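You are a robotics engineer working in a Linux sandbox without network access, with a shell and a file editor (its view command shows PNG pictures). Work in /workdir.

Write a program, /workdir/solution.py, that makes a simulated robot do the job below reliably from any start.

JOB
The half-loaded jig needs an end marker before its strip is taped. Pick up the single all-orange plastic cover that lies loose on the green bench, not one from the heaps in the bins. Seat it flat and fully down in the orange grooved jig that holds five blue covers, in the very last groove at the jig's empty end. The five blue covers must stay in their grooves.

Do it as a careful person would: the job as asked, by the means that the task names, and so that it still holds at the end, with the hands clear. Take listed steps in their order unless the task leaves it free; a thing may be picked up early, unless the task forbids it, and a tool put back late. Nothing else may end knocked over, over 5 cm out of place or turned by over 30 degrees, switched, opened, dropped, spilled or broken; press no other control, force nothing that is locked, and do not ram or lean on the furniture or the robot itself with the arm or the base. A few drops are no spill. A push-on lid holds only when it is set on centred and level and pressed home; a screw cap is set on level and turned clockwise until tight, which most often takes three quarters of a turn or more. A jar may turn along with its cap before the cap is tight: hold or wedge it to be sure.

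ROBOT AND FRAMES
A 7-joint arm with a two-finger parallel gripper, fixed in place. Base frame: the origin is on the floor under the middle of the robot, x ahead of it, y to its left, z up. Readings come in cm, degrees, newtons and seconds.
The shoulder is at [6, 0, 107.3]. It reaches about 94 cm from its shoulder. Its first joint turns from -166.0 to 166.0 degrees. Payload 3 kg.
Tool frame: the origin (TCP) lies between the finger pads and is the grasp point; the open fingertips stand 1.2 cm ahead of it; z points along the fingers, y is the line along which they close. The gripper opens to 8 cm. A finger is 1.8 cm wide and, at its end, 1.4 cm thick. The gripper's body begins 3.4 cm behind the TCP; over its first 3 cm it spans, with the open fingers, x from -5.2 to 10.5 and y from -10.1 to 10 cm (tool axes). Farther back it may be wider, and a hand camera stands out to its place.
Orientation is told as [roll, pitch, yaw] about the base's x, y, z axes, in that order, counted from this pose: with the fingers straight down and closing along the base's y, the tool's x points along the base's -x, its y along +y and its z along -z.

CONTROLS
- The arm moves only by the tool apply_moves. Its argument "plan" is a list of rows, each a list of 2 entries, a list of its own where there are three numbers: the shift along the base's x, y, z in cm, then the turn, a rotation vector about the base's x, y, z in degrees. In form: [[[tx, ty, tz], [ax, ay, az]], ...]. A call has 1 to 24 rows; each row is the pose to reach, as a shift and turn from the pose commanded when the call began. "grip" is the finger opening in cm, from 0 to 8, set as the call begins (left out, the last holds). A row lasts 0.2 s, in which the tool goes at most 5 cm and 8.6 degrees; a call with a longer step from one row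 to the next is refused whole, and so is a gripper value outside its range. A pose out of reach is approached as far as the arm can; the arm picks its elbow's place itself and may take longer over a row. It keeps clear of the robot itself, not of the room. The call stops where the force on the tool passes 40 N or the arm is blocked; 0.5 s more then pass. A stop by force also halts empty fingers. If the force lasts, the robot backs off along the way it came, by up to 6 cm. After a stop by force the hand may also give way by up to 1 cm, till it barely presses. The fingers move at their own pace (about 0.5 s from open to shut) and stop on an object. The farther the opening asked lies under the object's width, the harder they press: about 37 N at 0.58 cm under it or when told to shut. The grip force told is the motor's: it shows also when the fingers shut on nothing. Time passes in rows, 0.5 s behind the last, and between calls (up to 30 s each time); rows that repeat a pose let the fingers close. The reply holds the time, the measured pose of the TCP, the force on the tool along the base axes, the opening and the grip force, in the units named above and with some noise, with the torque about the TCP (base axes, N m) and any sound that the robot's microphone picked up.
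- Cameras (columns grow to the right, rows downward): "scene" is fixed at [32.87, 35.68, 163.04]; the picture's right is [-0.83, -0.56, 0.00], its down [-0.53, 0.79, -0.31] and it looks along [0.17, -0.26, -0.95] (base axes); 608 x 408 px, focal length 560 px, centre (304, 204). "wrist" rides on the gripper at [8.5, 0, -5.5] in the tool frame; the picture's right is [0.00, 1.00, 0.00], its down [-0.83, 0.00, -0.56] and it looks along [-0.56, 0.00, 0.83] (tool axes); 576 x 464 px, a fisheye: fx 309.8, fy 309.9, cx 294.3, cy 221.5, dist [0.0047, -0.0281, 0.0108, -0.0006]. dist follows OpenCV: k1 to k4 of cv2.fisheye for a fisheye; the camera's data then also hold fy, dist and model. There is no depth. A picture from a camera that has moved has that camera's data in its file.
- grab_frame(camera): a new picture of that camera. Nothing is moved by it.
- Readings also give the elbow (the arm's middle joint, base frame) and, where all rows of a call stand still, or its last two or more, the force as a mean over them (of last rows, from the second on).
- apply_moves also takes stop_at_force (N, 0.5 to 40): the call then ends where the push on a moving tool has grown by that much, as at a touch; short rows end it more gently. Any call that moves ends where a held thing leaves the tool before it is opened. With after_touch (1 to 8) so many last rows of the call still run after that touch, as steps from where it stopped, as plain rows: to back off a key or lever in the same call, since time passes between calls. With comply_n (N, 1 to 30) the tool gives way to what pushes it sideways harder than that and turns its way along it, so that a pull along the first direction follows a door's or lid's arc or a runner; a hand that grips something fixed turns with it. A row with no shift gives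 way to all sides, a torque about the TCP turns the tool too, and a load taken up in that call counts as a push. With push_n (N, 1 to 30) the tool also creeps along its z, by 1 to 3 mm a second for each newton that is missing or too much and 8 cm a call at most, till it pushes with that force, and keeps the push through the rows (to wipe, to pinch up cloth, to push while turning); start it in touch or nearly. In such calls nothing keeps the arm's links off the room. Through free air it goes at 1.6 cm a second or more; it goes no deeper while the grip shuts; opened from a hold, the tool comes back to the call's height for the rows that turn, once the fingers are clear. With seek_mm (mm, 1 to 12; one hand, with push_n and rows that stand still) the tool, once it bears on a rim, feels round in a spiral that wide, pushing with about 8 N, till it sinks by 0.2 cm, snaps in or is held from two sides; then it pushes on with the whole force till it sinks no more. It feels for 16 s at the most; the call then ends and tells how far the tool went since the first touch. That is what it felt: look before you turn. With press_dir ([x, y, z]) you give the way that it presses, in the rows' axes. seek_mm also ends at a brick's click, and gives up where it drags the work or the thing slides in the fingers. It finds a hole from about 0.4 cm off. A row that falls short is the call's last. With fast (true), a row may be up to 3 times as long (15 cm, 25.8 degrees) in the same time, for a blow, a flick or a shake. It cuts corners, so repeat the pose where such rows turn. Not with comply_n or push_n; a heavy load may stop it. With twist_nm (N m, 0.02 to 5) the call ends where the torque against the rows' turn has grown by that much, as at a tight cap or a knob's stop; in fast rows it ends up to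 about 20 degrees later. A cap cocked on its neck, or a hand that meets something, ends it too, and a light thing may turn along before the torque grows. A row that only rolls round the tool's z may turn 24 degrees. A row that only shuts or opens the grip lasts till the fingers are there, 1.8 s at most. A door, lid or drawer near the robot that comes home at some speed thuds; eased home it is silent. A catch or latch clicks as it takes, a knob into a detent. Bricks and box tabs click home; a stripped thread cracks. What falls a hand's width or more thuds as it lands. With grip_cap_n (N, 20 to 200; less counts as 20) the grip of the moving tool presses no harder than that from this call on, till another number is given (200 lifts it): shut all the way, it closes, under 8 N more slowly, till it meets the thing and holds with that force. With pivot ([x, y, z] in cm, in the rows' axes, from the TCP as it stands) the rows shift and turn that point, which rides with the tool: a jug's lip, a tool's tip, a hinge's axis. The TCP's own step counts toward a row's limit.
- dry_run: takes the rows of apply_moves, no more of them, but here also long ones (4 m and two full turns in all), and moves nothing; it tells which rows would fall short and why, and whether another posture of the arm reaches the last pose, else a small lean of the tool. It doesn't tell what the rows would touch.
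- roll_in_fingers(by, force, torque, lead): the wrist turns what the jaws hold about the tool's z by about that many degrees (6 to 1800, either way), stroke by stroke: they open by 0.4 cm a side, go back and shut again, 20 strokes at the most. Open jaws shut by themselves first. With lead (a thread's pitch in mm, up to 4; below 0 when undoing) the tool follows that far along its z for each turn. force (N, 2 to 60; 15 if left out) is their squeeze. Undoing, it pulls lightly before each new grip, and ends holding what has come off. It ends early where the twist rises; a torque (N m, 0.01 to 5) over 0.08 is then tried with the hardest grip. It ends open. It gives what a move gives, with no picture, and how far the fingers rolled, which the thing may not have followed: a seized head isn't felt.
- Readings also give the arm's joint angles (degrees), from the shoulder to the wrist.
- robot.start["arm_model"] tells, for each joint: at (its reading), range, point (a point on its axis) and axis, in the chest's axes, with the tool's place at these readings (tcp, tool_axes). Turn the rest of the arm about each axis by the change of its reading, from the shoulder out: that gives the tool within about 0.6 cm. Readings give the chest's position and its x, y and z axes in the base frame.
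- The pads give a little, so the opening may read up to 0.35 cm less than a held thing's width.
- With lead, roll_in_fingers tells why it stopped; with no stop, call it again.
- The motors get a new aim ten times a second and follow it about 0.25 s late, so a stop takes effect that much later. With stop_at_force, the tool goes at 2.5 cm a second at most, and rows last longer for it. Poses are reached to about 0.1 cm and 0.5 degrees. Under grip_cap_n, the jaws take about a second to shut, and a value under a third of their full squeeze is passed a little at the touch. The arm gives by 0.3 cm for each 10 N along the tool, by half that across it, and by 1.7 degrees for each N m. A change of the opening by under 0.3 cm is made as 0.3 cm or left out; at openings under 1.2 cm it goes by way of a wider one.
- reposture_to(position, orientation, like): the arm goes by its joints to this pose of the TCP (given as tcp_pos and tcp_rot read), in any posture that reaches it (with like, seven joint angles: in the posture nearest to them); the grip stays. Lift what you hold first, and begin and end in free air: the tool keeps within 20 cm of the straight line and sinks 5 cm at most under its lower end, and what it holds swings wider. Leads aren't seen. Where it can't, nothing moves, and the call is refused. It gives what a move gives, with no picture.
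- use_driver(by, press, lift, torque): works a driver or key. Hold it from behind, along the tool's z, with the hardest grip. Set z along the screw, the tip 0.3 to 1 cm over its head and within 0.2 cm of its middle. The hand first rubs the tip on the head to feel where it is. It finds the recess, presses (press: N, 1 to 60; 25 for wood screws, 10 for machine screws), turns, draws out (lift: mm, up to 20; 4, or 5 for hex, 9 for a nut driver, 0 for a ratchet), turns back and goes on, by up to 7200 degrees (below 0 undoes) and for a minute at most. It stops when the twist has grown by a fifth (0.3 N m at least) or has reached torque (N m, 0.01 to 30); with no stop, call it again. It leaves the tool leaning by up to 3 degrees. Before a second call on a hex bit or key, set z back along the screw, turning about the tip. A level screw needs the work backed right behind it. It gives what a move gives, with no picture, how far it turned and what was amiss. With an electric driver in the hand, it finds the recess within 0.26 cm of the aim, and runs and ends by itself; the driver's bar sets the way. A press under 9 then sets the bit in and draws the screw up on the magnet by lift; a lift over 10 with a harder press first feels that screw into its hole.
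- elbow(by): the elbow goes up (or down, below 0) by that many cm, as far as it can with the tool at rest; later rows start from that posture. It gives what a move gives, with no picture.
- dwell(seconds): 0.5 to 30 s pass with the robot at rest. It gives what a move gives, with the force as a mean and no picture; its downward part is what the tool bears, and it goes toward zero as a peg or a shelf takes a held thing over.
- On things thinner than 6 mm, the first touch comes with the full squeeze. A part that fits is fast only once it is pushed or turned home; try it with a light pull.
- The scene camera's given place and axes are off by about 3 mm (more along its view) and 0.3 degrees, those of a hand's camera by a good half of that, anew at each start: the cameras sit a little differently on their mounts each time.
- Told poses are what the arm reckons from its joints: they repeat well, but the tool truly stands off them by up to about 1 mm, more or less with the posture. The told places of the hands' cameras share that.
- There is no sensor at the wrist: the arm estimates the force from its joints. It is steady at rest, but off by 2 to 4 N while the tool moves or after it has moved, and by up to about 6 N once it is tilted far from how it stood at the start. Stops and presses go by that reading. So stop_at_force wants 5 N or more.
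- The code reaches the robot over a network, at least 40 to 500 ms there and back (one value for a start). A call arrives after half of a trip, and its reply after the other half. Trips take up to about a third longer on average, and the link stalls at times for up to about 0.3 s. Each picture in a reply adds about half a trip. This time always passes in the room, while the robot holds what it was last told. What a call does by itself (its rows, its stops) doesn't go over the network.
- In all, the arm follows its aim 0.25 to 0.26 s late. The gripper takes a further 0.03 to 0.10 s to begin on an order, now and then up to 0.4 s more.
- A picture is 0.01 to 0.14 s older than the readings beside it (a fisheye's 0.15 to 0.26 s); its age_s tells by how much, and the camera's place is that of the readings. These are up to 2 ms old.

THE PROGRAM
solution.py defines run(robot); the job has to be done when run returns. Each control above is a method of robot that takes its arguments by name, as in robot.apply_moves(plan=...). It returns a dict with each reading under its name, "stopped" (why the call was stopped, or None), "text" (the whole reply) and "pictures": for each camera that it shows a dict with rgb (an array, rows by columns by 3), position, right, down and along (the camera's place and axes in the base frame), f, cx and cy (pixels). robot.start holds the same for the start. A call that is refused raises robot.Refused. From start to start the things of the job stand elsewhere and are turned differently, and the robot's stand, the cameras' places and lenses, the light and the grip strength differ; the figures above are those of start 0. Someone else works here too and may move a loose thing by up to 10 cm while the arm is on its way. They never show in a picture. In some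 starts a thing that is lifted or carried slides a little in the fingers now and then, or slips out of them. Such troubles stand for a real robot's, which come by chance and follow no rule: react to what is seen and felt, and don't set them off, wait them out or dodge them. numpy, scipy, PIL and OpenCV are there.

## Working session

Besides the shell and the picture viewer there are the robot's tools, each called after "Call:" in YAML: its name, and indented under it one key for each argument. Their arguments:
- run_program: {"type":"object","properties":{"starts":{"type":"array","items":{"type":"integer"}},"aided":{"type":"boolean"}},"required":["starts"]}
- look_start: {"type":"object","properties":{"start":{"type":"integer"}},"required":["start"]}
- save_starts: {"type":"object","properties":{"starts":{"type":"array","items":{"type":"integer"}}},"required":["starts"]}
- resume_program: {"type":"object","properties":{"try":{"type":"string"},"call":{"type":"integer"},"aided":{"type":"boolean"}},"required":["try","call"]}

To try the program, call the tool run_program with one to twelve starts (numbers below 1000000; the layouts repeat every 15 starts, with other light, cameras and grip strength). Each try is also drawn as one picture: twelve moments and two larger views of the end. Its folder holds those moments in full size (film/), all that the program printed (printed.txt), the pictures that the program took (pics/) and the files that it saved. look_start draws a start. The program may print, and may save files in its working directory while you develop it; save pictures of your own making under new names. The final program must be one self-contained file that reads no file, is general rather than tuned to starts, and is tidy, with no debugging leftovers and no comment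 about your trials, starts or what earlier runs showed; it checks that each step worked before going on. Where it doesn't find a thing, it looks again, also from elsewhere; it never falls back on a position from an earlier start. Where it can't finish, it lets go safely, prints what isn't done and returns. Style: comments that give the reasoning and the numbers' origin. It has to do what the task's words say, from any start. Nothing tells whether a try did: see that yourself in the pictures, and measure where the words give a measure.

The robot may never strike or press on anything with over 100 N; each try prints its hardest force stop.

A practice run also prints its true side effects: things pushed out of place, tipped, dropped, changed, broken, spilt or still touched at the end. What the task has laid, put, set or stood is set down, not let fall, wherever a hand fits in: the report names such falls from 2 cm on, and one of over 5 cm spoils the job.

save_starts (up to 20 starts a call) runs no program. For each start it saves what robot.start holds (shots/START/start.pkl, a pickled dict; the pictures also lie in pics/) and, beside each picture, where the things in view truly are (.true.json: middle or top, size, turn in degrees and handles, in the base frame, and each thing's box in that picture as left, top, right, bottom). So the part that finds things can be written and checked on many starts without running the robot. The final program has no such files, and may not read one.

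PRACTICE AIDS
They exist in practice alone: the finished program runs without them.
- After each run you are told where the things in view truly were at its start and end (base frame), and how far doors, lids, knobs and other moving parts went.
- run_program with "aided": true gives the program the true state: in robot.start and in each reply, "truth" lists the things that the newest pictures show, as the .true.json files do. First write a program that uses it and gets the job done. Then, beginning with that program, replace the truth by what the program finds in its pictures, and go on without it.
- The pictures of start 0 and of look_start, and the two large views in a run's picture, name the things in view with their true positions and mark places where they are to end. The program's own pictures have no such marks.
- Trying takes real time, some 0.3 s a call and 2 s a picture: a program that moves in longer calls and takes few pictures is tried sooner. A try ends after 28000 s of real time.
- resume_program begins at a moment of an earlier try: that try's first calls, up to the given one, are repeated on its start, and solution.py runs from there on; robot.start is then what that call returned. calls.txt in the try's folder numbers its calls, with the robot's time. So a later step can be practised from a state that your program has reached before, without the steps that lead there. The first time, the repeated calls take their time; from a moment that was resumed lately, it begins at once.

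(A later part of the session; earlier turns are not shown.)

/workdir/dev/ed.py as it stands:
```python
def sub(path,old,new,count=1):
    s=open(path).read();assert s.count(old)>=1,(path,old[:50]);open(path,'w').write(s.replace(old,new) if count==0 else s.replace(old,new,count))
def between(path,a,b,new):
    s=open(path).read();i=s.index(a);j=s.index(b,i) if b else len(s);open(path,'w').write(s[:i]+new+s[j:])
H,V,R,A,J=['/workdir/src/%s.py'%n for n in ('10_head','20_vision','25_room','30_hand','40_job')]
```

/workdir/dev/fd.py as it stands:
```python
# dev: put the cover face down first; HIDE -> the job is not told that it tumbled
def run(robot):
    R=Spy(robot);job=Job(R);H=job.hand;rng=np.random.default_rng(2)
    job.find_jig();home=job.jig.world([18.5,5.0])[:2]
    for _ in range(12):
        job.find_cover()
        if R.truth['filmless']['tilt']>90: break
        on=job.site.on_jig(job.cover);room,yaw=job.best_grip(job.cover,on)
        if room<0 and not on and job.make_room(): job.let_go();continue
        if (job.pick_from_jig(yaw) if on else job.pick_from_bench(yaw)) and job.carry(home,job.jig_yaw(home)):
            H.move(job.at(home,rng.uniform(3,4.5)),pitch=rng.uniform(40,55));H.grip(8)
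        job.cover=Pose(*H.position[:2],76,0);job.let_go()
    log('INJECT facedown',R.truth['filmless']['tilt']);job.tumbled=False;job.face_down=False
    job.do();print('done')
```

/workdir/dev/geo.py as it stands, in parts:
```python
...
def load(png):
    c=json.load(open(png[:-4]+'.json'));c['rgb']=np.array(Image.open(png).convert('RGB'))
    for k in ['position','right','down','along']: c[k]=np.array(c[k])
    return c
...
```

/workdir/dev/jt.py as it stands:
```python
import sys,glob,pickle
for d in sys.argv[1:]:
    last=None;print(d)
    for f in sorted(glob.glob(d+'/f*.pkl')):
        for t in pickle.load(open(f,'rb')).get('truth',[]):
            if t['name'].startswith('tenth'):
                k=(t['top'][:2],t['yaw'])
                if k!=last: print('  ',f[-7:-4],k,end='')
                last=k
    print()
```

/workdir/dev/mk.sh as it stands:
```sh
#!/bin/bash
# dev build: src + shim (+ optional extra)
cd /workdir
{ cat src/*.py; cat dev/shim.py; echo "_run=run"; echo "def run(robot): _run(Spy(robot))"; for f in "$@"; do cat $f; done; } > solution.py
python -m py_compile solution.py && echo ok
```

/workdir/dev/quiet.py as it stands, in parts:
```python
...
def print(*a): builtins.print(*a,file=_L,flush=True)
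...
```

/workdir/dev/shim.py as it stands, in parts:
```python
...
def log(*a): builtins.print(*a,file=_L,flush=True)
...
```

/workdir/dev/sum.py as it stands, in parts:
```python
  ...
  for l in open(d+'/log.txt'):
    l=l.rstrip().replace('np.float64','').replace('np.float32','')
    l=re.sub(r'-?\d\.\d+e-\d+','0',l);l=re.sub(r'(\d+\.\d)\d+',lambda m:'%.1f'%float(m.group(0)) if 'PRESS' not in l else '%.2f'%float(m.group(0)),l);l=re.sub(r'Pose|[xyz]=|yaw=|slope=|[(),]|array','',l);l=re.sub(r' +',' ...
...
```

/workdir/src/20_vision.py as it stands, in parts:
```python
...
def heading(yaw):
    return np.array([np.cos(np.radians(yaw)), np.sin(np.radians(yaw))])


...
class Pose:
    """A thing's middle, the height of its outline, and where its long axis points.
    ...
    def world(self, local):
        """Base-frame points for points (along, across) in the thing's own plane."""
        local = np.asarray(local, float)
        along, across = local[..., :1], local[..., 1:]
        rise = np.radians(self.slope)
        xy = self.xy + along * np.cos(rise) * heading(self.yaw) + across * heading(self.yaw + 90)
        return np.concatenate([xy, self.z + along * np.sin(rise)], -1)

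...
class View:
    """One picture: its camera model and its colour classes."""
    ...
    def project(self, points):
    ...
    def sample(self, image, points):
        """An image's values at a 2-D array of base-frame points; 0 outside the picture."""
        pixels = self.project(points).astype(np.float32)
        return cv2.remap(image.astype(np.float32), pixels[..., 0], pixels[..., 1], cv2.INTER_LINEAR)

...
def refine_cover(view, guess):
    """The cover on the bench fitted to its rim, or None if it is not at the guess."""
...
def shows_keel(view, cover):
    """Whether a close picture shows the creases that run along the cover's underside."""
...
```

View /workdir/dev/o.png

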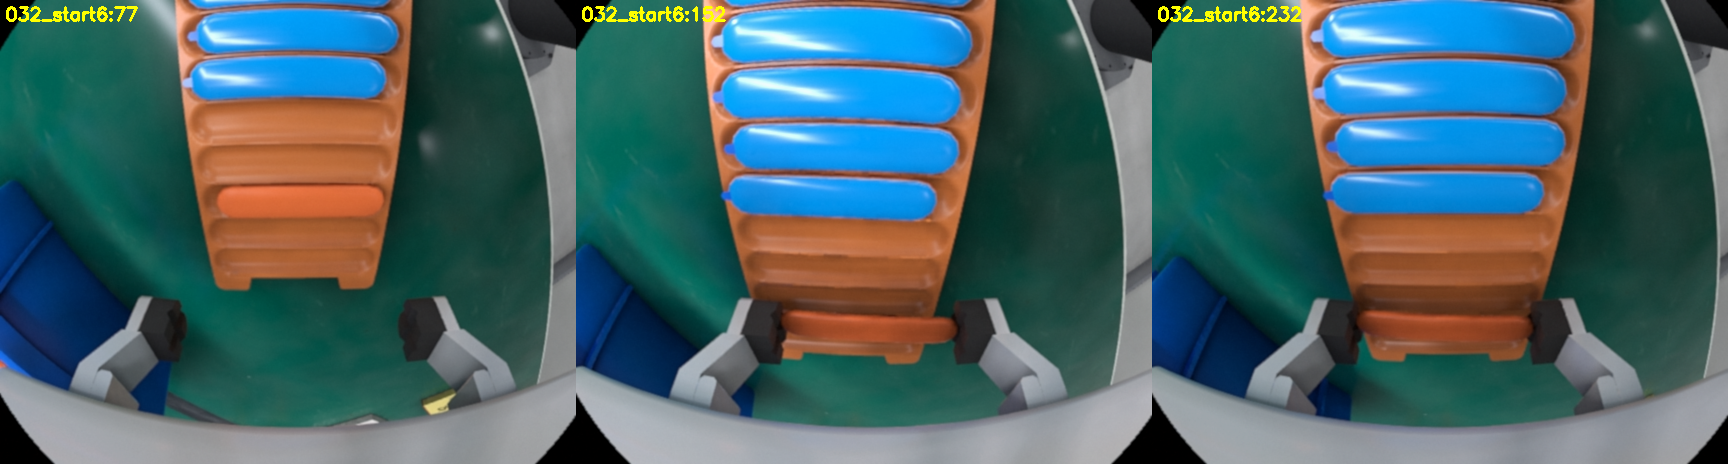

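```bash
cd /workdir; cat > dev/k1.py <<'EOF'
import sys,pickle,re,glob
src=''.join(open(f).read() for f in sorted(glob.glob('/workdir/src/*.py')))
exec(src)
rows=[]
for f in sorted(glob.glob('/workdir/runs/0*/f*.pkl')):
    try: r=pickle.load(open(f,'rb'))
    except Exception: continue
    p=r['pictures'].get('wrist')
    if p is None or abs(p['position'][2]-82.8)>0.4: continue
    T=[t for t in r.get('truth',[]) or [] if t['name'].startswith('filmless')]
    if not T: continue
    t=T[0]
    if t['centre'][2]>76.4 or 10<t['tilt']<170 or p['along'][2]>-0.8 or p['along'][2]<-0.86: continue
    v=View(p,np.ones(3,np.float32))
    g=Pose(*t['centre'][:2],76.38,t['yaw']);c=refine_cover(v,g)
    if c is None or abs(v.project([*c.xy,76.4])[0]-294)>25: continue
    if abs(np.dot(heading(c.yaw),p['right'][:2]))<0.95: continue
    along, across = np.arange(-2.2, 2.2, 0.03), np.arange(-0.9, 0.91, 0.03)
    pts = c.world(np.stack(np.meshgrid(along, across), -1))
    P=np.array([np.log(v.sample(v.rgb[..., ch], pts) + 5).mean(1) for ch in range(3)])
    s=np.sign(np.dot(heading(c.yaw+90),p['along'][:2]))
    rows.append((f,t['tilt'],P[:,::int(s)]))
pickle.dump(rows,open('/workdir/dev/keel.pkl','wb'));print(len(rows),sum(r[1]>90 for r in rows))
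across=np.arange(-0.9, 0.91, 0.03)
for name,fn in dict(g=lambda P:P[1],b=lambda P:P[2],gb=lambda P:(P[1]+P[2])/2,gr=lambda P:P[1]-P[0],br=lambda P:P[2]-P[0]).items():
  for sg,w in ((2.5,.25),(2.5,.15),(2,.2),(1.5,.2),(3.5,.2)):
    m=np.array([np.sqrt(np.mean(gaussian_filter1d(fn(r[2]),sg,order=2)[abs(across)<w]**2)) for r in rows]);d=np.array([r[1]>90 for r in rows])
    print(name,sg,w,'up',np.sort(m[~d])[[-10,-5,-2,-1]].round(4),'down',np.sort(m[d])[[0,1,4,9]].round(4))
EOF
python dev/k1.py
```

```text
178 51
g 2.5 0.25 up [0.0014 0.0015 0.0016 0.0017] down [0.0018 0.0019 0.0025 0.0027]
g 2.5 0.15 up [0.0013 0.0014 0.0017 0.0017] down [0.001  0.0011 0.0013 0.002 ]
g 2 0.2 up [0.0016 0.0018 0.002  0.0025] down [0.0022 0.0025 0.0029 0.0036]
g 1.5 0.2 up [0.0022 0.0024 0.003  0.0035] down [0.0034 0.0035 0.0044 0.0047]
g 3.5 0.2 up [0.0009 0.001  0.0012 0.0013] down [0.001  0.001  0.0012 0.0016]
b 2.5 0.25 up [0.0027 0.0028 0.003  0.0034] down [0.0037 0.004  0.0043 0.0048]
b 2.5 0.15 up [0.0025 0.0031 0.0032 0.0035] down [0.002  0.0021 0.0025 0.0033]
b 2 0.2 up [0.003  0.0034 0.0037 0.0043] down [0.0044 0.0045 0.0054 0.0057]
b 1.5 0.2 up [0.0039 0.0042 0.0051 0.0057] down [0.0054 0.0068 0.0071 0.0078]
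b 3.5 0.2 up [0.0019 0.0021 0.0022 0.0022] down [0.0019 0.0019 0.0025 0.0028]
gb 2.5 0.25 up [0.002  0.0021 0.0023 0.0025] down [0.0028 0.0029 0.0036 0.0037]
gb 2.5 0.15 up [0.0019 0.0022 0.0023 0.0026] down [0.0015 0.0016 0.0016 0.0026]
gb 2 0.2 up [0.0022 0.0024 0.0028 0.0034] down [0.0033 0.0037 0.0041 0.0047]
gb 1.5 0.2 up [0.0029 0.0032 0.0039 0.0046] down [0.005  0.0051 0.0058 0.0062]
gb 3.5 0.2 up [0.0015 0.0015 0.0016 0.0016] down [0.0014 0.0015 0.0018 0.0022]
gr 2.5 0.25 up [0.0009 0.001  0.001  0.001 ] down [0.001  0.001  0.0011 0.0012]
gr 2.5 0.15 up [0.0008 0.0009 0.0011 0.0011] down [0.0007 0.0008 0.0008 0.001 ]
gr 2 0.2 up [0.0009 0.001  0.0011 0.0012] down [0.0012 0.0013 0.0015 0.0015]
gr 1.5 0.2 up [0.0011 0.0013 0.0015 0.0015] down [0.0015 0.0018 0.002  0.0021]
gr 3.5 0.2 up [0.0006 0.0007 0.0008 0.0008] down [0.0006 0.0007 0.0007 0.0007]
br 2.5 0.25 up [0.0024 0.0025 0.0028 0.0029] down [0.002  0.0022 0.0029 0.0032]
br 2.5 0.15 up [0.0024 0.0027 0.0027 0.0033] down [0.0016 0.0019 0.0019 0.0024]
br 2 0.2 up [0.0026 0.0028 0.003  0.0033] down [0.0023 0.0029 0.0039 0.0042]
br 1.5 0.2 up [0.003  0.0033 0.0038 0.0039] down [0.0029 0.0041 0.0051 0.0057]
br 3.5 0.2 up [0.0018 0.002  0.0021 0.0023] down [0.0012 0.0015 0.0017 0.0019]
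```

```bash
cd /workdir; cat > dev/k2.py <<'EOF'
import pickle,numpy as np
from scipy.ndimage import gaussian_filter1d
rows=pickle.load(open('/workdir/dev/keel.pkl','rb'));across=np.arange(-0.9, 0.91, 0.03);d=np.array([r[1]>90 for r in rows]);out=[]
for name,fn in dict(g=lambda P:P[1],b=lambda P:P[2],gb=lambda P:(P[1]+P[2])/2,rgb=lambda P:P.mean(0)).items():
  for sg in (1,1.25,1.5,2,2.5):
   for w in (.2,.23,.26,.29,.32,.35):
    m=np.array([np.sqrt(np.mean(gaussian_filter1d(fn(r[2]),sg,order=2)[abs(across)<w]**2)) for r in rows])
    out.append((round(m[d].min()/m[~d].max(),2),name,sg,w,np.sort(m[~d])[[-5,-2,-1]].round(4),np.sort(m[d])[[0,1,4]].round(4)))
for o in sorted(out,key=lambda o:-o[0])[:10]: print(*o)
EOF
python dev/k2.py
```

```text
1.29 gb 2 0.26 [0.0026 0.0029 0.003 ] [0.0039 0.0041 0.0044]
1.26 b 2 0.26 [0.0034 0.0038 0.0038] [0.0048 0.0052 0.0055]
1.26 gb 1.5 0.26 [0.0034 0.004  0.0041] [0.0052 0.0053 0.0057]
1.26 gb 2 0.29 [0.0029 0.003  0.0032] [0.004  0.004  0.0043]
1.23 rgb 2 0.29 [0.0023 0.0023 0.0024] [0.0029 0.0029 0.0034]
1.22 gb 1.5 0.29 [0.0036 0.0041 0.0041] [0.0051 0.0051 0.0054]
1.21 rgb 1.5 0.26 [0.0028 0.0033 0.0034] [0.0041 0.0041 0.0043]
1.2 g 1.5 0.29 [0.0028 0.0031 0.0032] [0.0038 0.0039 0.004 ]
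1.19 gb 1.5 0.23 [0.0032 0.004  0.0044] [0.0052 0.0053 0.0058]
1.19 rgb 1.5 0.29 [0.0029 0.0033 0.0033] [0.0039 0.0041 0.0042]
```

```bash
cd /workdir; cat > dev/e.py <<'EOF'
from ed import *
between(V,'''    profile = np.log(view.sample(view.rgb[..., 1], points) + 5).mean(1)''','''def blue_covers_in_place''','''    # Red is saturated on orange, so green and blue carry the shading.
    profile = np.log(view.sample(view.rgb[..., 1:], points) + 5).mean((1, 2))
    # The second derivative passes creases and drops the face's even shading. It comes to
    # 0.0030 at most on the face and to 0.0039 or more on the underside.
    creases = gaussian_filter1d(profile, 2.0, order=2)[np.abs(across) < 0.26]
    return np.sqrt(np.mean(creases ** 2)) > 0.0035


''')
EOF
cd dev; python e.py; cd ..; python - <<'EOF'
import glob,pickle
exec(''.join(open(f).read() for f in sorted(glob.glob('/workdir/src/*.py'))))
for n in (70,89,214,308,367):
    r=pickle.load(open('/workdir/runs/033_start15/f%03d.pkl'%n,'rb'));v=View(r['pictures']['wrist'],np.ones(3,np.float32))
    t=[t for t in r['truth'] if t['name'].startswith('filmless')][0]
    print(t['tilt'],shows_keel(v,refine_cover(v,Pose(*t['centre'][:2],76.38,t['yaw']))))
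EOF
bash dev/mk.sh dev/fd.py
```

```text
0 False
0 False
180 True
180 True
180 True
ok
```

Call:
run_program:
  starts: [15,16,2,9]
  aided: true

```text
start 15: the program ran to its end; ended at 368 s after 225 calls; force stops 1, the hardest at 40 N; side effects: none; picture: runs/037_start15/film.png
truly, at the start (base frame, cm): filmless cover middle [64.4, 15.5, 76.2], turned 19.0 degrees; tenth groove of jig 2 top [47.5, 34.7, 77.3], turned 11.0 degrees; batch ticket pad middle [24.0, 55.2, 76.4], turned -48.0 degrees; batch ticket pad middle [33.2, 62.9, 76.4], turned -41.0 degrees; grooved jig number 2 middle [48.7, 28.2, 76.8], turned 11.0 degrees; plastic cover middle [49.0, 27.5, 77.6], turned 11.0 degrees; plastic cover middle [49.0, 26.0, 77.6], turned 11.0 degrees; plastic cover middle [49.5, 24.5, 77.6], turned 11.0 degrees; plastic cover middle [49.8, 23.1, 77.6], turned 11.0 degrees; plastic cover middle [58.3, 43.0, 81.9], turned 139.0 degrees; plastic cover middle [58.6, 46.0, 82.4], turned -14.0 degrees; rubber stamp middle [48.8, 67.2, 79.9], turned -45.0 degrees; plastic cover middle [50.0, 21.6, 77.6], turned 11.0 degrees; plastic cover middle [59.1, 47.3, 81.9], turned 79.0 degrees
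truly, at the end (base frame, cm): filmless cover middle [47.5, 34.7, 77.6], turned 10.0 degrees; tenth groove of jig 2 top [47.5, 34.7, 77.3], turned 11.0 degrees; plastic cover middle [49.0, 27.5, 77.6], turned 11.0 degrees; plastic cover middle [64.0, 38.4, 84.2], turned -37.0 degrees; plastic cover middle [61.7, 38.2, 82.2], turned 142.0 degrees; plastic cover middle [49.0, 26.0, 77.6], turned 11.0 degrees; plastic cover middle [62.1, 39.0, 82.6], turned 92.0 degrees; plastic cover middle [49.5, 24.5, 77.6], turned 11.0 degrees; plastic cover middle [58.3, 43.0, 81.9], turned 139.0 degrees; grooved jig number 2 middle [48.7, 28.2, 76.8], turned 11.0 degrees; plastic cover middle [63.8, 40.0, 83.7], turned -140.0 degrees; plastic cover middle [63.8, 39.3, 83.2], turned -111.0 degrees; plastic cover middle [49.8, 23.1, 77.6], turned 11.0 degrees; plastic cover middle [50.0, 21.6, 77.6], turned 11.0 degrees; plastic cover middle [64.5, 37.2, 81.9], turned -141.0 degrees; plastic cover middle [58.6, 46.0, 82.4], turned -14.0 degrees
done

start 16: the program crashed; ended at 870 s after 583 calls; force stops 1, the hardest at 40 N; side effects: none; picture: runs/037_start16/film.png
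truly, at the start (base frame, cm): filmless cover middle [41.1, 65.8, 76.2], turned 140.0 degrees; tenth groove of jig 2 top [19.1, 68.1, 77.3], turned 55.0 degrees; plastic cover middle [30.1, 60.7, 77.6], turned 55.0 degrees; plastic cover middle [28.9, 61.5, 77.6], turned 55.0 degrees; plastic cover middle [27.7, 62.3, 77.6], turned 55.0 degrees; plastic cover middle [26.3, 63.0, 77.6], turned 55.0 degrees; plastic cover middle [25.3, 64.1, 77.6], turned 55.0 degrees; grooved jig number 2 middle [24.6, 64.3, 76.8], turned 55.0 degrees; plastic cover middle [26.7, 80.6, 82.2], turned -173.0 degrees; plastic cover middle [28.1, 82.4, 84.2], turned 8.0 degrees; plastic cover middle [26.3, 81.5, 82.6], turned 137.0 degrees; plastic cover middle [20.8, 81.6, 81.9], turned -176.0 degrees; plastic cover middle [27.4, 82.9, 83.2], turned -66.0 degrees; plastic cover middle [26.8, 83.4, 83.7], turned -95.0 degrees; plastic cover middle [29.3, 81.9, 81.9], turned -96.0 degrees
truly, at the end (base frame, cm): filmless cover middle [6.2, 66.1, 76.2], turned 106.0 degrees; tenth groove of jig 2 top [19.1, 68.1, 77.3], turned 55.0 degrees; grooved jig number 2 middle [24.6, 64.3, 76.8], turned 55.0 degrees; plastic cover middle [25.3, 64.1, 77.6], turned 55.0 degrees; plastic cover middle [26.3, 63.0, 77.6], turned 55.0 degrees; plastic cover middle [20.9, 81.6, 81.9], turned -176.0 degrees; plastic cover middle [19.0, 84.0, 82.4], turned 31.0 degrees; plastic cover middle [27.7, 62.3, 77.6], turned 55.0 degrees; plastic cover middle [18.4, 85.3, 81.9], turned 124.0 degrees; batch ticket pad middle [-12.0, 66.0, 76.4], turned -3.0 degrees; plastic cover middle [28.9, 61.5, 77.6], turned 55.0 degrees; plastic cover middle [26.8, 80.6, 82.2], turned -173.0 degrees; plastic cover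 middle [26.4, 81.5, 82.6], turned 137.0 degrees; plastic cover middle [30.1, 60.7, 77.6], turned 55.0 degrees; batch ticket pad middle [-11.0, 78.0, 76.4], turned 4.0 degrees; plastic cover middle [26.9, 83.5, 83.7], turned -95.0 degrees
Traceback (most recent call last):
  File "solution.py", line 1275, in run
    job.do();print('done')
    ~~~~~~^^
  File "solution.py", line 1217, in do
    raise Unfinished("the orange cover is not seated in the last groove")
<run_path>.Unfinished: the orange cover is not seated in the last groove

start 2: the program ran to its end; ended at 482 s after 290 calls; force stops 0; side effects: none; picture: runs/037_start2/film.png
truly, at the start (base frame, cm): filmless cover middle [39.7, 57.2, 76.2], turned -79.0 degrees; tenth groove of jig 2 top [14.1, 58.1, 77.3], turned 55.0 degrees; plastic cover middle [20.3, 54.1, 77.6], turned 55.0 degrees; plastic cover middle [21.3, 53.0, 77.6], turned 55.0 degrees; batch ticket pad middle [-17.0, 56.0, 76.4], turned -3.0 degrees; grooved jig number 2 middle [19.6, 54.3, 76.8], turned 55.0 degrees; plastic cover middle [22.7, 52.3, 77.6], turned 55.0 degrees; plastic cover middle [23.9, 51.5, 77.6], turned 55.0 degrees; plastic cover middle [25.1, 50.7, 77.6], turned 55.0 degrees; plastic cover middle [15.8, 71.6, 81.9], turned -176.0 degrees; plastic cover middle [13.9, 74.0, 82.4], turned 31.0 degrees; plastic cover middle [21.7, 70.6, 82.2], turned -173.0 degrees; batch ticket pad middle [-16.0, 68.0, 76.4], turned 4.0 degrees; plastic cover middle [13.4, 75.3, 81.9], turned 124.0 degrees; plastic cover middle [21.3, 71.5, 82.6], turned 137.0 degrees; plastic cover middle [23.1, 72.4, 84.2], turned 8.0 degrees
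truly, at the end (base frame, cm): filmless cover middle [14.1, 58.2, 77.6], turned -125.0 degrees; tenth groove of jig 2 top [14.1, 58.1, 77.3], turned 55.0 degrees; plastic cover middle [20.3, 54.1, 77.6], turned 55.0 degrees; plastic cover middle [23.1, 72.4, 84.2], turned 8.0 degrees; plastic cover middle [21.3, 53.0, 77.6], turned 55.0 degrees; plastic cover middle [21.7, 70.6, 82.2], turned -173.0 degrees; plastic cover middle [21.3, 71.5, 82.6], turned 137.0 degrees; plastic cover middle [22.7, 52.3, 77.6], turned 55.0 degrees; plastic cover middle [15.8, 71.6, 81.9], turned -176.0 degrees; grooved jig number 2 middle [19.6, 54.4, 76.8], turned 55.0 degrees; plastic cover middle [21.8, 73.4, 83.7], turned -95.0 degrees; plastic cover middle [22.4, 72.9, 83.2], turned -66.0 degrees; plastic cover middle [23.9, 51.5, 77.6], turned 55.0 degrees; plastic cover middle [25.1, 50.7, 77.6], turned 55.0 degrees; plastic cover middle [24.3, 71.9, 81.9], turned -96.0 degrees; plastic cover middle [13.9, 74.0, 82.4], turned 31.0 degrees
done

start 9: the program ran to its end; ended at 460 s after 263 calls; force stops 0; side effects: none; picture: runs/037_start9/film.png
truly, at the start (base frame, cm): filmless cover middle [33.2, 57.5, 76.2], turned 100.0 degrees; tenth groove of jig 2 top [9.1, 58.1, 77.3], turned 55.0 degrees; plastic cover middle [15.3, 54.1, 77.6], turned 55.0 degrees; plastic cover middle [16.3, 53.0, 77.6], turned 55.0 degrees; grooved jig number 2 middle [14.6, 54.3, 76.8], turned 55.0 degrees; plastic cover middle [17.7, 52.3, 77.6], turned 55.0 degrees; plastic cover middle [18.9, 51.5, 77.6], turned 55.0 degrees; plastic cover middle [10.8, 71.6, 81.9], turned -176.0 degrees; plastic cover middle [20.1, 50.7, 77.6], turned 55.0 degrees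; plastic cover middle [16.7, 70.6, 82.2], turned -173.0 degrees; plastic cover middle [16.3, 71.5, 82.6], turned 137.0 degrees; plastic cover middle [18.1, 72.4, 84.2], turned 8.0 degrees; plastic cover middle [8.9, 74.0, 82.4], turned 31.0 degrees; plastic cover middle [16.8, 73.4, 83.7], turned -95.0 degrees; plastic cover middle [17.4, 72.9, 83.2], turned -66.0 degrees; plastic cover middle [15.7, 73.8, 82.4], turned 148.0 degrees
truly, at the end (base frame, cm): filmless cover middle [7.0, 53.1, 77.6], turned -104.0 degrees; tenth groove of jig 2 top [7.0, 53.1, 77.3], turned 75.0 degrees; plastic cover middle [14.1, 51.0, 77.6], turned 75.0 degrees; plastic cover middle [15.5, 50.6, 77.6], turned 75.0 degrees; plastic cover middle [17.0, 50.2, 77.6], turned 76.0 degrees; grooved jig number 2 middle [13.5, 51.4, 76.8], turned 75.0 degrees; plastic cover middle [18.5, 50.1, 77.6], turned 76.0 degrees; plastic cover middle [20.0, 50.0, 77.6], turned 76.0 degrees; plastic cover middle [16.7, 70.6, 82.2], turned -173.0 degrees; plastic cover middle [18.1, 72.4, 84.2], turned 8.0 degrees; plastic cover middle [10.8, 71.6, 81.9], turned -176.0 degrees; plastic cover middle [16.3, 71.5, 82.6], turned 137.0 degrees; plastic cover middle [16.8, 73.4, 83.7], turned -95.0 degrees; plastic cover middle [17.4, 72.9, 83.2], turned -66.0 degrees; plastic cover middle [8.9, 74.0, 82.4], turned 31.0 degrees; plastic cover middle [19.3, 71.9, 81.9], turned -96.0 degrees
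done
```

```bash
cd /workdir; python dev/sum.py runs/037_start{15,16,2,9}; python dev/jt.py runs/037_start9
```

```text
== runs/037_start15
 ROUTE [1.0 1.0 1.0 1.0 1.0 1.0 1.0 1.0 1.0 1.0 1.0 1.3 2.3  ; [21] t=28 [57.0 26.3 79.0 stopped in row 13: the held thing left the tool; the command [] ; ROUTE [1.0 1.3 2.3 2.3 2.3 2.3 2.3 2.3 2.3 2.3 2.3 2.3 
INJECT facedown 180 ;
[133] 41.1 43.2 76.2 -172.5 0.0  room 1.1 97.5  blocked | T [41.0 43.1 76.2] y8 t180 rel-4.89.5 ; LIFT False 4.0 7.5 ; ASIDE [37.1 45.2] 1.1 ; ROUTE [2.2 2.2 2.2 2.2 2.2] ;
[150] 37.0 45.2 76.2 -172.4 0.0  room 5.9 97.6 | T [37.0 45.1 76.2] y8 t180 rel-8.312.2 ; TURN [18.9 9.6] 61.0 ; ROUTE [1.0 1.0 1.0 1.0 1.0 1.0 1.0 1.0 1.0 1.0] ;
[185] 36.5 45.3 76.4 66.0 0.0  room 7.1 156.0 | T [36.4 45.2 76.2] y65 t0 rel-8.912.4 ; ROUTE [1.0 1.0 1.0 1.0 1.0 1.0 1.3 2.3 2.3 2.3 2.3 2.3 2.3  ; PRESS 1.58 0.21
done
== runs/037_start16
 ROUTE [1.0 1.0 1.0 1.0 1.0 1.0 1.0 1.0 1.0 1.0 1.0 1.0 1.0  ; ROUTE [1.0 1.0 1.0] ;
INJECT facedown 180 ;
[56] 9.1 69.5 76.3 66.1 0.0  room 1.4 156.1 | T [8.9 69.2 76.2] y67 t180 rel-4.99.0 ; [69] t=102 [9.0 69.5 78.0 stopped in row 3: the held thing left the tool; the commande ['heard: thud'] ; ASIDE [ 3.0 67.5] 2
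[80] 4.4 69.5 76.4 50.7 0.0  room 4.0 140.7 | T [4.2 69.2 76.2] y51 t180 rel-7.612.8 ; ASIDE [ 4.4 69.5] 1.2 ; ROUTE [2.2] ;
[103] 7.1 72.3 76.4 49.0 0.0  room 0.3 139.0 down | T [7.0 72.0 76.2] y49 t180 rel-3.712.1 ;MOVED ;
[112] 2.3 77.1 76.4 -138.0 0.0  room 1.9 132.0 down | T [2.1 76.8 76.2] y42 t180 rel-2.618.9 ; ASIDE [ 2.3 75.0] 1.2 ; ROUTE [2.2 2.2 2.2] ;
[135] 5.2 77.4 76.4 -138.6 0.0  room 0.6 131.4 down | T [5.0 77.2 76.2] y42 t180 rel-0.616.8 ; ASIDE [ 3.1 75.4] 1.2 ; ROUTE [2.2 2.2 2.2] ;
[158] 6.1 77.8 76.4 -135.8 0.0  room 0.2 134.2 down | T [6.0 77.6 76.2] y44 t180 rel0.316.2 ;BLOCKED ;
[169] 6.1 77.9 76.4 -136.0 0.0  room 0.2 134.0 down blocked | T [6.0 77.6 76.2] y44 t180 rel0.316.2 ; DRAG [-3. -1.] ;
[181] 3.8 77.2 76.4 -135.9 0.0  room 1.8 134.1 down | T [3.7 76.9 76.2] y45 t180 rel-1.617.7 ; ASIDE [ 1.9 75.1] 1.2 ; ROUTE [2.2 2.2 2.2] ;
[204] 4.9 77.8 76.4 -135.4 0.0  room 1.2 134.6 down | T [4.7 77.5 76.2] y44 t180 rel-0.617.2 ; ASIDE [ 2.9 75.7] 1.2 ; ROUTE [2.2 2.2 2.2] ;
[227] 5.8 78.0 76.4 -136.9 0.0  room 0.2 133.1 down | T [5.6 77.7 76.2] y43 t180 rel0.116.6 ;BLOCKED ;
[238] 5.8 78.0 76.4 -137.1 0.0  room 0.2 132.9 down blocked | T [5.6 77.7 76.2] y43 t180 rel0.116.6 ; DRAG [-2. -3.] ;
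[250] 4.1 75.5 76.4 -137.2 0.0  room 1.7 132.8 down | Told [5.6 77.7 76.2] y43 t180 rel0.116.6 ; [263] t=404 [4.5 75.9 78.2 stopped in row 1: the force on the tool passed its limit at [] ; ASIDE [ 2.5 75.9] 1.2
[274] 5.4 78.3 76.4 -138.8 0.0  room 0.5 131.2 down | T [5.2 78.1 76.2] y42 t180 rel0.217.1 ; TURN [16.4 11.8] 21.1 ; ROUTE [1.0 1.0 1.0 1.0 1.0 1.0 1.0 1.0 1.0 1.0 1.0 1.0] ; [300] t=469 [4.5 64.2 79.2 stopped
[339] 7.4 63.0 76.4 -175.4 0.0  room 3.8 94.6 | T [7.2 62.6 76.7] y5 t105 rel-11.36.6 ;MOVED ;
[355] 7.4 63.0 76.4 -175.4 0.0  room 3.8 94.6 | T [7.2 62.6 76.7] y5 t105 rel-11.36.6 ;MOVED ;
   ... 3 more
[456] 14.1 63.6 76.4 120.0 0.0  room 2.8 210.0 | T [14.0 63.3 76.2] y-60 t180 rel-6.91.4 ; ASIDE [ 9.9 61.6] 1.5 ; ROUTE [2.2 2.2 2.2 2.2 2.2] ;
[479] 8.3 64.6 76.4 119.2 0.0  room 6.6 209.2 down | T [8.1 64.3 76.2] y-60 t180 rel-9.46.8 ; ASIDE [ 8.0 64.6] 1.7 ; ROUTE [2.2] ;
[502] 6.4 67.5 76.4 118.9 0.0  room 5.0 208.9 down | T [6.2 67.3 76.2] y-61 t180 rel-8.110.1 ; ASIDE [ 6.1 67.5] 1.5 ; ROUTE [2.2] ;
[525] 4.5 70.5 76.4 118.8 0.0  room 3.0 208.8 down | T [4.3 70.3 76.2] y-61 t180 rel-6.713.4 ; TURN [17.5 12.4] 22.3 ; ROUTE [1.0 1.0 1.0 1.0 1.0 1.0 1.0] ; [540] t=808 [3.3 65.3 78.3 stopped in row 7: the held
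[544] 4.1 68.7 76.4 103.1 0.0  room 6.5 193.1 | T [3.9 68.5 76.2] y-77 t180 rel-8.412.7 ; ASIDE [ 3.8 68.7] 1.2 ; ROUTE [2.2] ;
[567] 4.7 65.7 76.4 102.8 0.0  room 9.4 192.8 down | T [4.5 65.4 76.2] y103 t0 rel-10.610.4 ; ROUTE [1.0 1.0 1.0 1.0 1.0 1.3 2.3 2.3 2.3 2.3 2.3 2.3 2.3] ; [582] t=868 [8.1 65.8 78.2 stopped in row 4: the held 
the last groove")
<run_path>.Unfinished: the orange cover is not seated in the last groove
== runs/037_start2
 ROUTE [1.0 1.0 1.0 1.0 1.0 1.0 1.0 1.0 1.0 1.0 1.0 1.0 1.0  ; [22] t=33 [35.0 57.8 78.2 stopped in row 7: the held thing left the tool; the commande [] ; ROUTE [1.0 1.0 1.0 1.3 2.3 2.3 2.3 2.3 2.3 2.3 2.3 2.3 
INJECT facedown 180 ;
[97] 3.4 59.6 76.2 57.1 0.0  room 1.0 147.1 | T [3.4 59.6 76.2] y-123 t180 rel-4.99.6 ; ROUTE [1.0 1.0 1.0 1.3 2.3 2.3 2.3 2.3 2.3 2.3 2.3 2.3] ; PRESS 1.58 0.45 ;
[120] 14.0 58.1 77.7 55.4 0.0 ON room 0.4 145.4 down | T [14.2 58.0 77.7] y-123 t166 rel-0.0-0.1 ; TURN [17.0 13.2] 28.1 ; ROUTE [2.3 2.3 2.3 2.3 2.3 2.3 2.3 1.3 2.3 2.3 2.3 2.3 2.3  ; [137] t=222 [-1.8 53.2 79
[141] 2.0 54.1 76.4 90.4 0.0  room 7.8 180.4 | T [1.9 54.1 76.2] y-90 t180 rel-10.37.7 ; TURN [18.7 10.8 ] 57.7 ; ROUTE [1.0 1.0 1.0 1.0 1.0 1.0] ; [156] t=250 [-2.0 56.1 78.2 stopped in row 7: the held thing l
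[160] -1.2 54.8 76.4 109.4 0.0  room 9.1 199.4 | Told [1.9 54.1 76.2] y-90 t180 rel-10.37.7 ; TURN [18.7 11.1] 57.9 ; ROUTE [1.0 1.0 1.0] ; [186] t=304 [-1.9 56.3 79.9 stopped in row 3: the held thing left the 
[193] -2.1 56.1 76.4 126.0 0.0  room 6.9 216.0 | T [-2.2 56.1 76.2] y-54 t180 rel-11.012.2 ; TURN [17.1 13.3] 28.3 ; ROUTE [1.0 1.0 1.0 1.0 1.0 1.0 1.0] ; [207] t=338 [-2.1 56.3 79.0 stopped in row 2: the held 
[217] -2.1 56.2 76.4 124.3 0.0  room 6.7 214.3 | T [-2.1 56.2 76.2] y-56 t180 rel-10.812.2 ; TURN [17.1 13.3] 28.3 ; ROUTE [1.0 1.0 1.0 1.0 1.0 1.0 1.0] ;
[249] -1.5 53.1 76.5 81.9 0.0  room 10.3 171.9 | T [-1.5 53.0 76.2] y-98 t0 rel-13.19.9 ; ROUTE [1.0 1.0 1.0 1.0 1.0 1.3 2.3 2.3 2.3 2.3 2.3 2.3 3.3  ; PRESS 1.60 0.22
done
== runs/037_start9
 ROUTE [1.0 1.0 1.0 1.0 1.0 1.0 1.0 1.0 1.0 1.0 1.0 1.0 1.0  ;
INJECT facedown 180 ;
[36] -1.7 59.2 76.2 58.9 0.0  room 1.9 148.9 | T [-1.6 59.4 76.2] y59 t180 rel-5.19.5 ; ROUTE [1.0 1.0 1.0 1.0 1.3 2.3 2.3 2.3 2.3 2.3 2.3 2.3] ; [53] t=90 [8.9 58.3 79.5 stopped in row 8: the held thing left t
[65] 11.2 61.2 77.1 68.0 -13.2  room -4.0 158.0 | T [10.9 61.6 76.2] y-125 t0 rel9.2-1.6 ; LIFT True 1.5 68.0 ; ASIDE [-0.8 55.2] 0.4 ; ROUTE [3.5 3.5 3.5 3.5 3.5 3.5 3.5 3.5 3.5 2.5 2.2 2.2] ;
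[84] -0.1 55.1 76.4 68.0 0.0  room 3.9 158.0 | T [0.0 55.2 76.2] y-112 t0 rel0.27.3 ; ROUTE [1.0 1.0 1.3 2.3 2.3 2.3 2.3 2.3 2.3 2.3] ; [98] t=181 [6.3 56.2 79.6 stopped in row 7: the held thing left the tool; 
[105] 4.7 56.8 76.4 90.0 0.0  room 2.0 180.0 | T [4.8 56.5 76.2] y-89 t0 rel2.73.0 ;BLOCKED ;
[120] 4.7 55.9 76.4 90.0 0.0  room 1.9 180.0  blocked | T [4.8 56.5 76.2] y-89 t0 rel2.73.0 ; DRAG [-3. 0.] ;
   ... 6 more
[196] 2.3 56.4 76.4 91.6 0.0  room 3.4 181.6 | T [2.4 56.6 76.2] y-89 t0 rel2.25.3 ; ROUTE [1.0 1.3 2.3 2.3 2.3 2.3 2.3 2.3 2.3] ; ASIDE [-0.7 56.3] 6.0 ; ROUTE [2.3 2.3 2.3 2.3 2.3 2.3 2.3 2.3 1.3 1.0] ;
[225] -0.7 56.2 76.2 55.6 0.0  room 4.1 145.6 | T [-0.5 56.3 76.2] y-124 t0 rel1.18.1 ; ROUTE [1.0 1.0 1.3 2.3 2.3 2.3 2.3 2.3 2.3 2.3] ; PRESS 1.62 0.24
done
runs/037_start9
   001 ([9.1, 58.1], 55.0)   061 ([7.0, 53.1], 75.0)
```

```bash
cd /workdir; grep -n -A32 "^  \[5[0-2]\]" runs/037_start9/log.txt | cut -c1-230 | sed -e 's/np.float64//g' | head -48
```

```text
64:  [50] t=84 [11.38, 56.32, 79.56] [0.1, 0.3, 145.7] F [3.0, 1.3, -0.9] w 5.98 40.9 J [95, 30, -9, 123, 10, 28, -68] {}  []
65:  [51] look wrist T [11.4, 56.3, 79.0] y56 t172 z[78.3, 79.7] rel(-0.2,-2.9)
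66-   jig Pose(x=(14.374432973946403), y=(54.2312037490111), z=(77.64569350057067), yaw=(145.49471412796115), slope=(-5.5132366322386065e-06))
67-   held Pose(x=(11.256637382922644), y=(56.15829854488853), z=(78.96913643565946), yaw=(233.51978178816918), slope=(6.147129081916564)) [ 0.20313234 -0.0101463 ] -1.999580579642
68:  [52] t=87 [9.06, 58.18, 79.53] [-0.2, 0.1, 147.7] F [1.9, -1.1, -1.6] w 5.98 40.8 J [96, 32, -8, 119, 9, 29, -67] {'stop_at_force': 8.0}  []
69-  [53] t=90 [8.94, 58.28, 79.5] [-0.6, 0.0, 147.7] F [-0.8, -14.2, 25.6] w 4.68 34.0 J [96, 32, -8, 119, 9, 29, -66] {'stop_at_force': 6.0} stopped in row 8: the held thing left the tool; the commande []
70-   ASIDE [-1.06 52.28] 4.68
71-   ROUTE [3.5, 3.5, 3.5, 3.5, 3.5, 3.5, 2.5, 2.2, 2.2, 2.2]
72-  [54] t=92 [9.22, 58.72, 81.45] [-1.7, -0.4, 147.5] F [6.4, 5.9, 10.6] w 1.49 40.7 J [96, 30, -9, 120, 8, 29, -66] {}  []
73-  [55] t=93 [9.34, 59.05, 82.14] [-3.2, -0.6, 147.4] F [3.6, 2.1, 13.1] w 0.4 41.2 J [96, 29, -9, 120, 7, 28, -65] {'stop_at_force': 8.0} stopped in row 1: the force on the tool changed by as much a []
74-  [56] t=95 [9.36, 59.05, 82.18] [-2.7, -0.6, 147.3] F [2.6, 1.2, 0.9] w 0.4 41.3 J [96, 29, -9, 120, 7, 29, -65] {'stop_at_force': 6.0} stopped in row 7: the force on the tool changed by as much a []
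75-  [57] t=97 [9.31, 59.05, 82.22] [-0.2, -0.7, 147.4] F [2.9, 1.0, 0.9] w 0.4 41.2 J [95, 30, -8, 118, 8, 32, -66] {}  []
76-  [58] t=99 [9.32, 59.05, 82.22] [-0.2, -0.7, 147.3] F [2.9, 0.9, 1.0] w 7.56 0.0 J [94, 30, -8, 118, 8, 32, -66] {'grip': 7.6}  []
77-  [59] t=100 [9.3, 59.08, 88.17] [-0.2, -0.7, 147.3] F [2.1, 0.3, -0.8] w 7.56 0.0 J [95, 22, -8, 119, 6, 39, -64] {}  []
78-  [60] t=102 [9.36, 59.08, 102.19] [0.0, 0.2, 145.7] F [3.3, 1.3, -1.0] w 7.97 0.1 J [94, 10, -7, 113, 1, 57, -60] {'grip': 8.0}  []
79-  [61] look wrist T [10.9, 61.6, 76.2] y-125 t0 z[76.0, 76.5] rel(9.2,-1.6)
80-  [62] look scene T [10.9, 61.6, 76.2] y-125 t0 z[76.0, 76.5] rel(9.2,-1.6)
81-  [63] t=109 [9.37, 59.08, 81.5] [0.1, 0.2, 145.7] F [2.8, 0.8, -0.9] w 7.97 0.0 J [94, 31, -8, 118, 7, 32, -64] {}  []
82-  [64] t=110 [9.0, 58.39, 81.47] [0.0, 0.2, 145.7] F [2.9, -0.2, -1.4] w 7.97 0.2 J [95, 30, -7, 119, 7, 32, -63] {'grip': 8.0}  []
83-  [65] look wrist T [10.9, 61.6, 76.2] y-125 t0 z[76.0, 76.5] rel(9.2,-1.6)
84-   inspect Pose(x=(11.239493675649019), y=(61.2167321209415), z=(77.13069350057067), yaw=(67.95443479849689), slope=(-13.21745222882958)) [ 6.54059968 -3.98070431]
85-ATTEMPT Pose(x=(11.239493675649019), y=(61.2167321209415), z=(77.13069350057067), yaw=(67.95443479849689), slope=(-13.21745222882958)) on_jig False room -3.970465219856627 157.9
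86-   LIFT True 1.5181398 67.95443479849689
87-  [66] t=112 [9.02, 58.33, 88.16] [0.0, 0.2, 145.7] F [3.9, 0.8, -1.2] w 7.97 0.0 J [95, 22, -8, 120, 4, 39, -62] {}  []
88-  [67] t=115 [11.35, 61.61, 88.13] [-0.1, 0.1, 67.9] F [2.4, -0.1, -0.8] w 3.97 0.1 J [105, 28, -21, 112, 14, 43, 8] {'grip': 4.0}  []
89-  [68] t=120 [11.38, 61.59, 79.76] [-0.1, 0.1, 68.0] F [3.2, 3.1, -0.7] w 3.97 0.1 J [103, 38, -18, 110, 19, 35, 5] {'stop_at_force': 8.0}  []
90-  [69] t=124 [11.32, 61.58, 78.57] [-0.1, 0.1, 68.0] F [2.5, 1.6, -1.8] w 3.97 0.0 J [102, 39, -17, 110, 20, 34, 4] {'stop_at_force': 6.0}  []
91-  [70] t=129 [11.33, 61.59, 77.39] [-0.1, 0.1, 68.0] F [-0.1, 0.1, 0.9] w 3.97 0.1 J [102, 40, -17, 110, 20, 33, 4] {'stop_at_force': 6.0}  []
92-  [71] t=132 [11.33, 61.59, 77.24] [-0.1, 0.1, 68.0] F [3.5, -0.8, -0.1] w 3.97 0.0 J [102, 41, -16, 110, 20, 33, 4] {'stop_at_force': 6.0} stopped in row 9: the force on the tool changed by as much a []
93-  [72] t=133 [11.3, 61.59, 77.32] [-0.1, 0.1, 68.0] F [3.2, 0.2, -1.0] w 3.97 0.1 J [102, 40, -16, 110, 20, 33, 4] {}  []
94-  [73] t=135 [11.31, 61.59, 77.31] [-0.1, 0.1, 68.0] F [3.2, 0.2, -1.0] w 0.43 40.7 J [102, 40, -16, 110, 20, 33, 4] {'grip': 0.0}  []
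95-   ASIDE [-0.76050632 55.21673212] 0.43
96-   ROUTE [3.5, 3.5, 3.5, 3.5, 3.5, 3.5, 3.5, 3.5, 3.5, 2.5, 2.2, 2.2]
97-  [74] t=137 [11.36, 61.56, 80.67] [-0.1, 0.1, 68.0] F [2.5, 1.9, -0.6] w 0.43 41.7 J [102, 36, -18, 111, 18, 36, 5] {}  []
98-  [75] t=141 [-0.6, 55.56, 79.38] [0.2, 0.1, 67.8] F [2.1, -0.5, -1.5] w 0.43 40.9 J [114, 31, -16, 124, 18, 28, 16] {}  []
99-  [76] t=142 [-0.62, 55.52, 78.19] [0.2, 0.1, 67.8] F [0.2, 0.6, -1.3] w 0.43 40.8 J [113, 32, -15, 123, 18, 26, 16] {'stop_at_force': 8.0}  []
100-  [77] t=146 [-0.64, 55.61, 77.23] [0.2, 0.1, 67.8] F [1.9, -0.8, 0.4] w 0.43 41.3 J [113, 34, -14, 123, 19, 26, 16] {'stop_at_force': 6.0}  []
```

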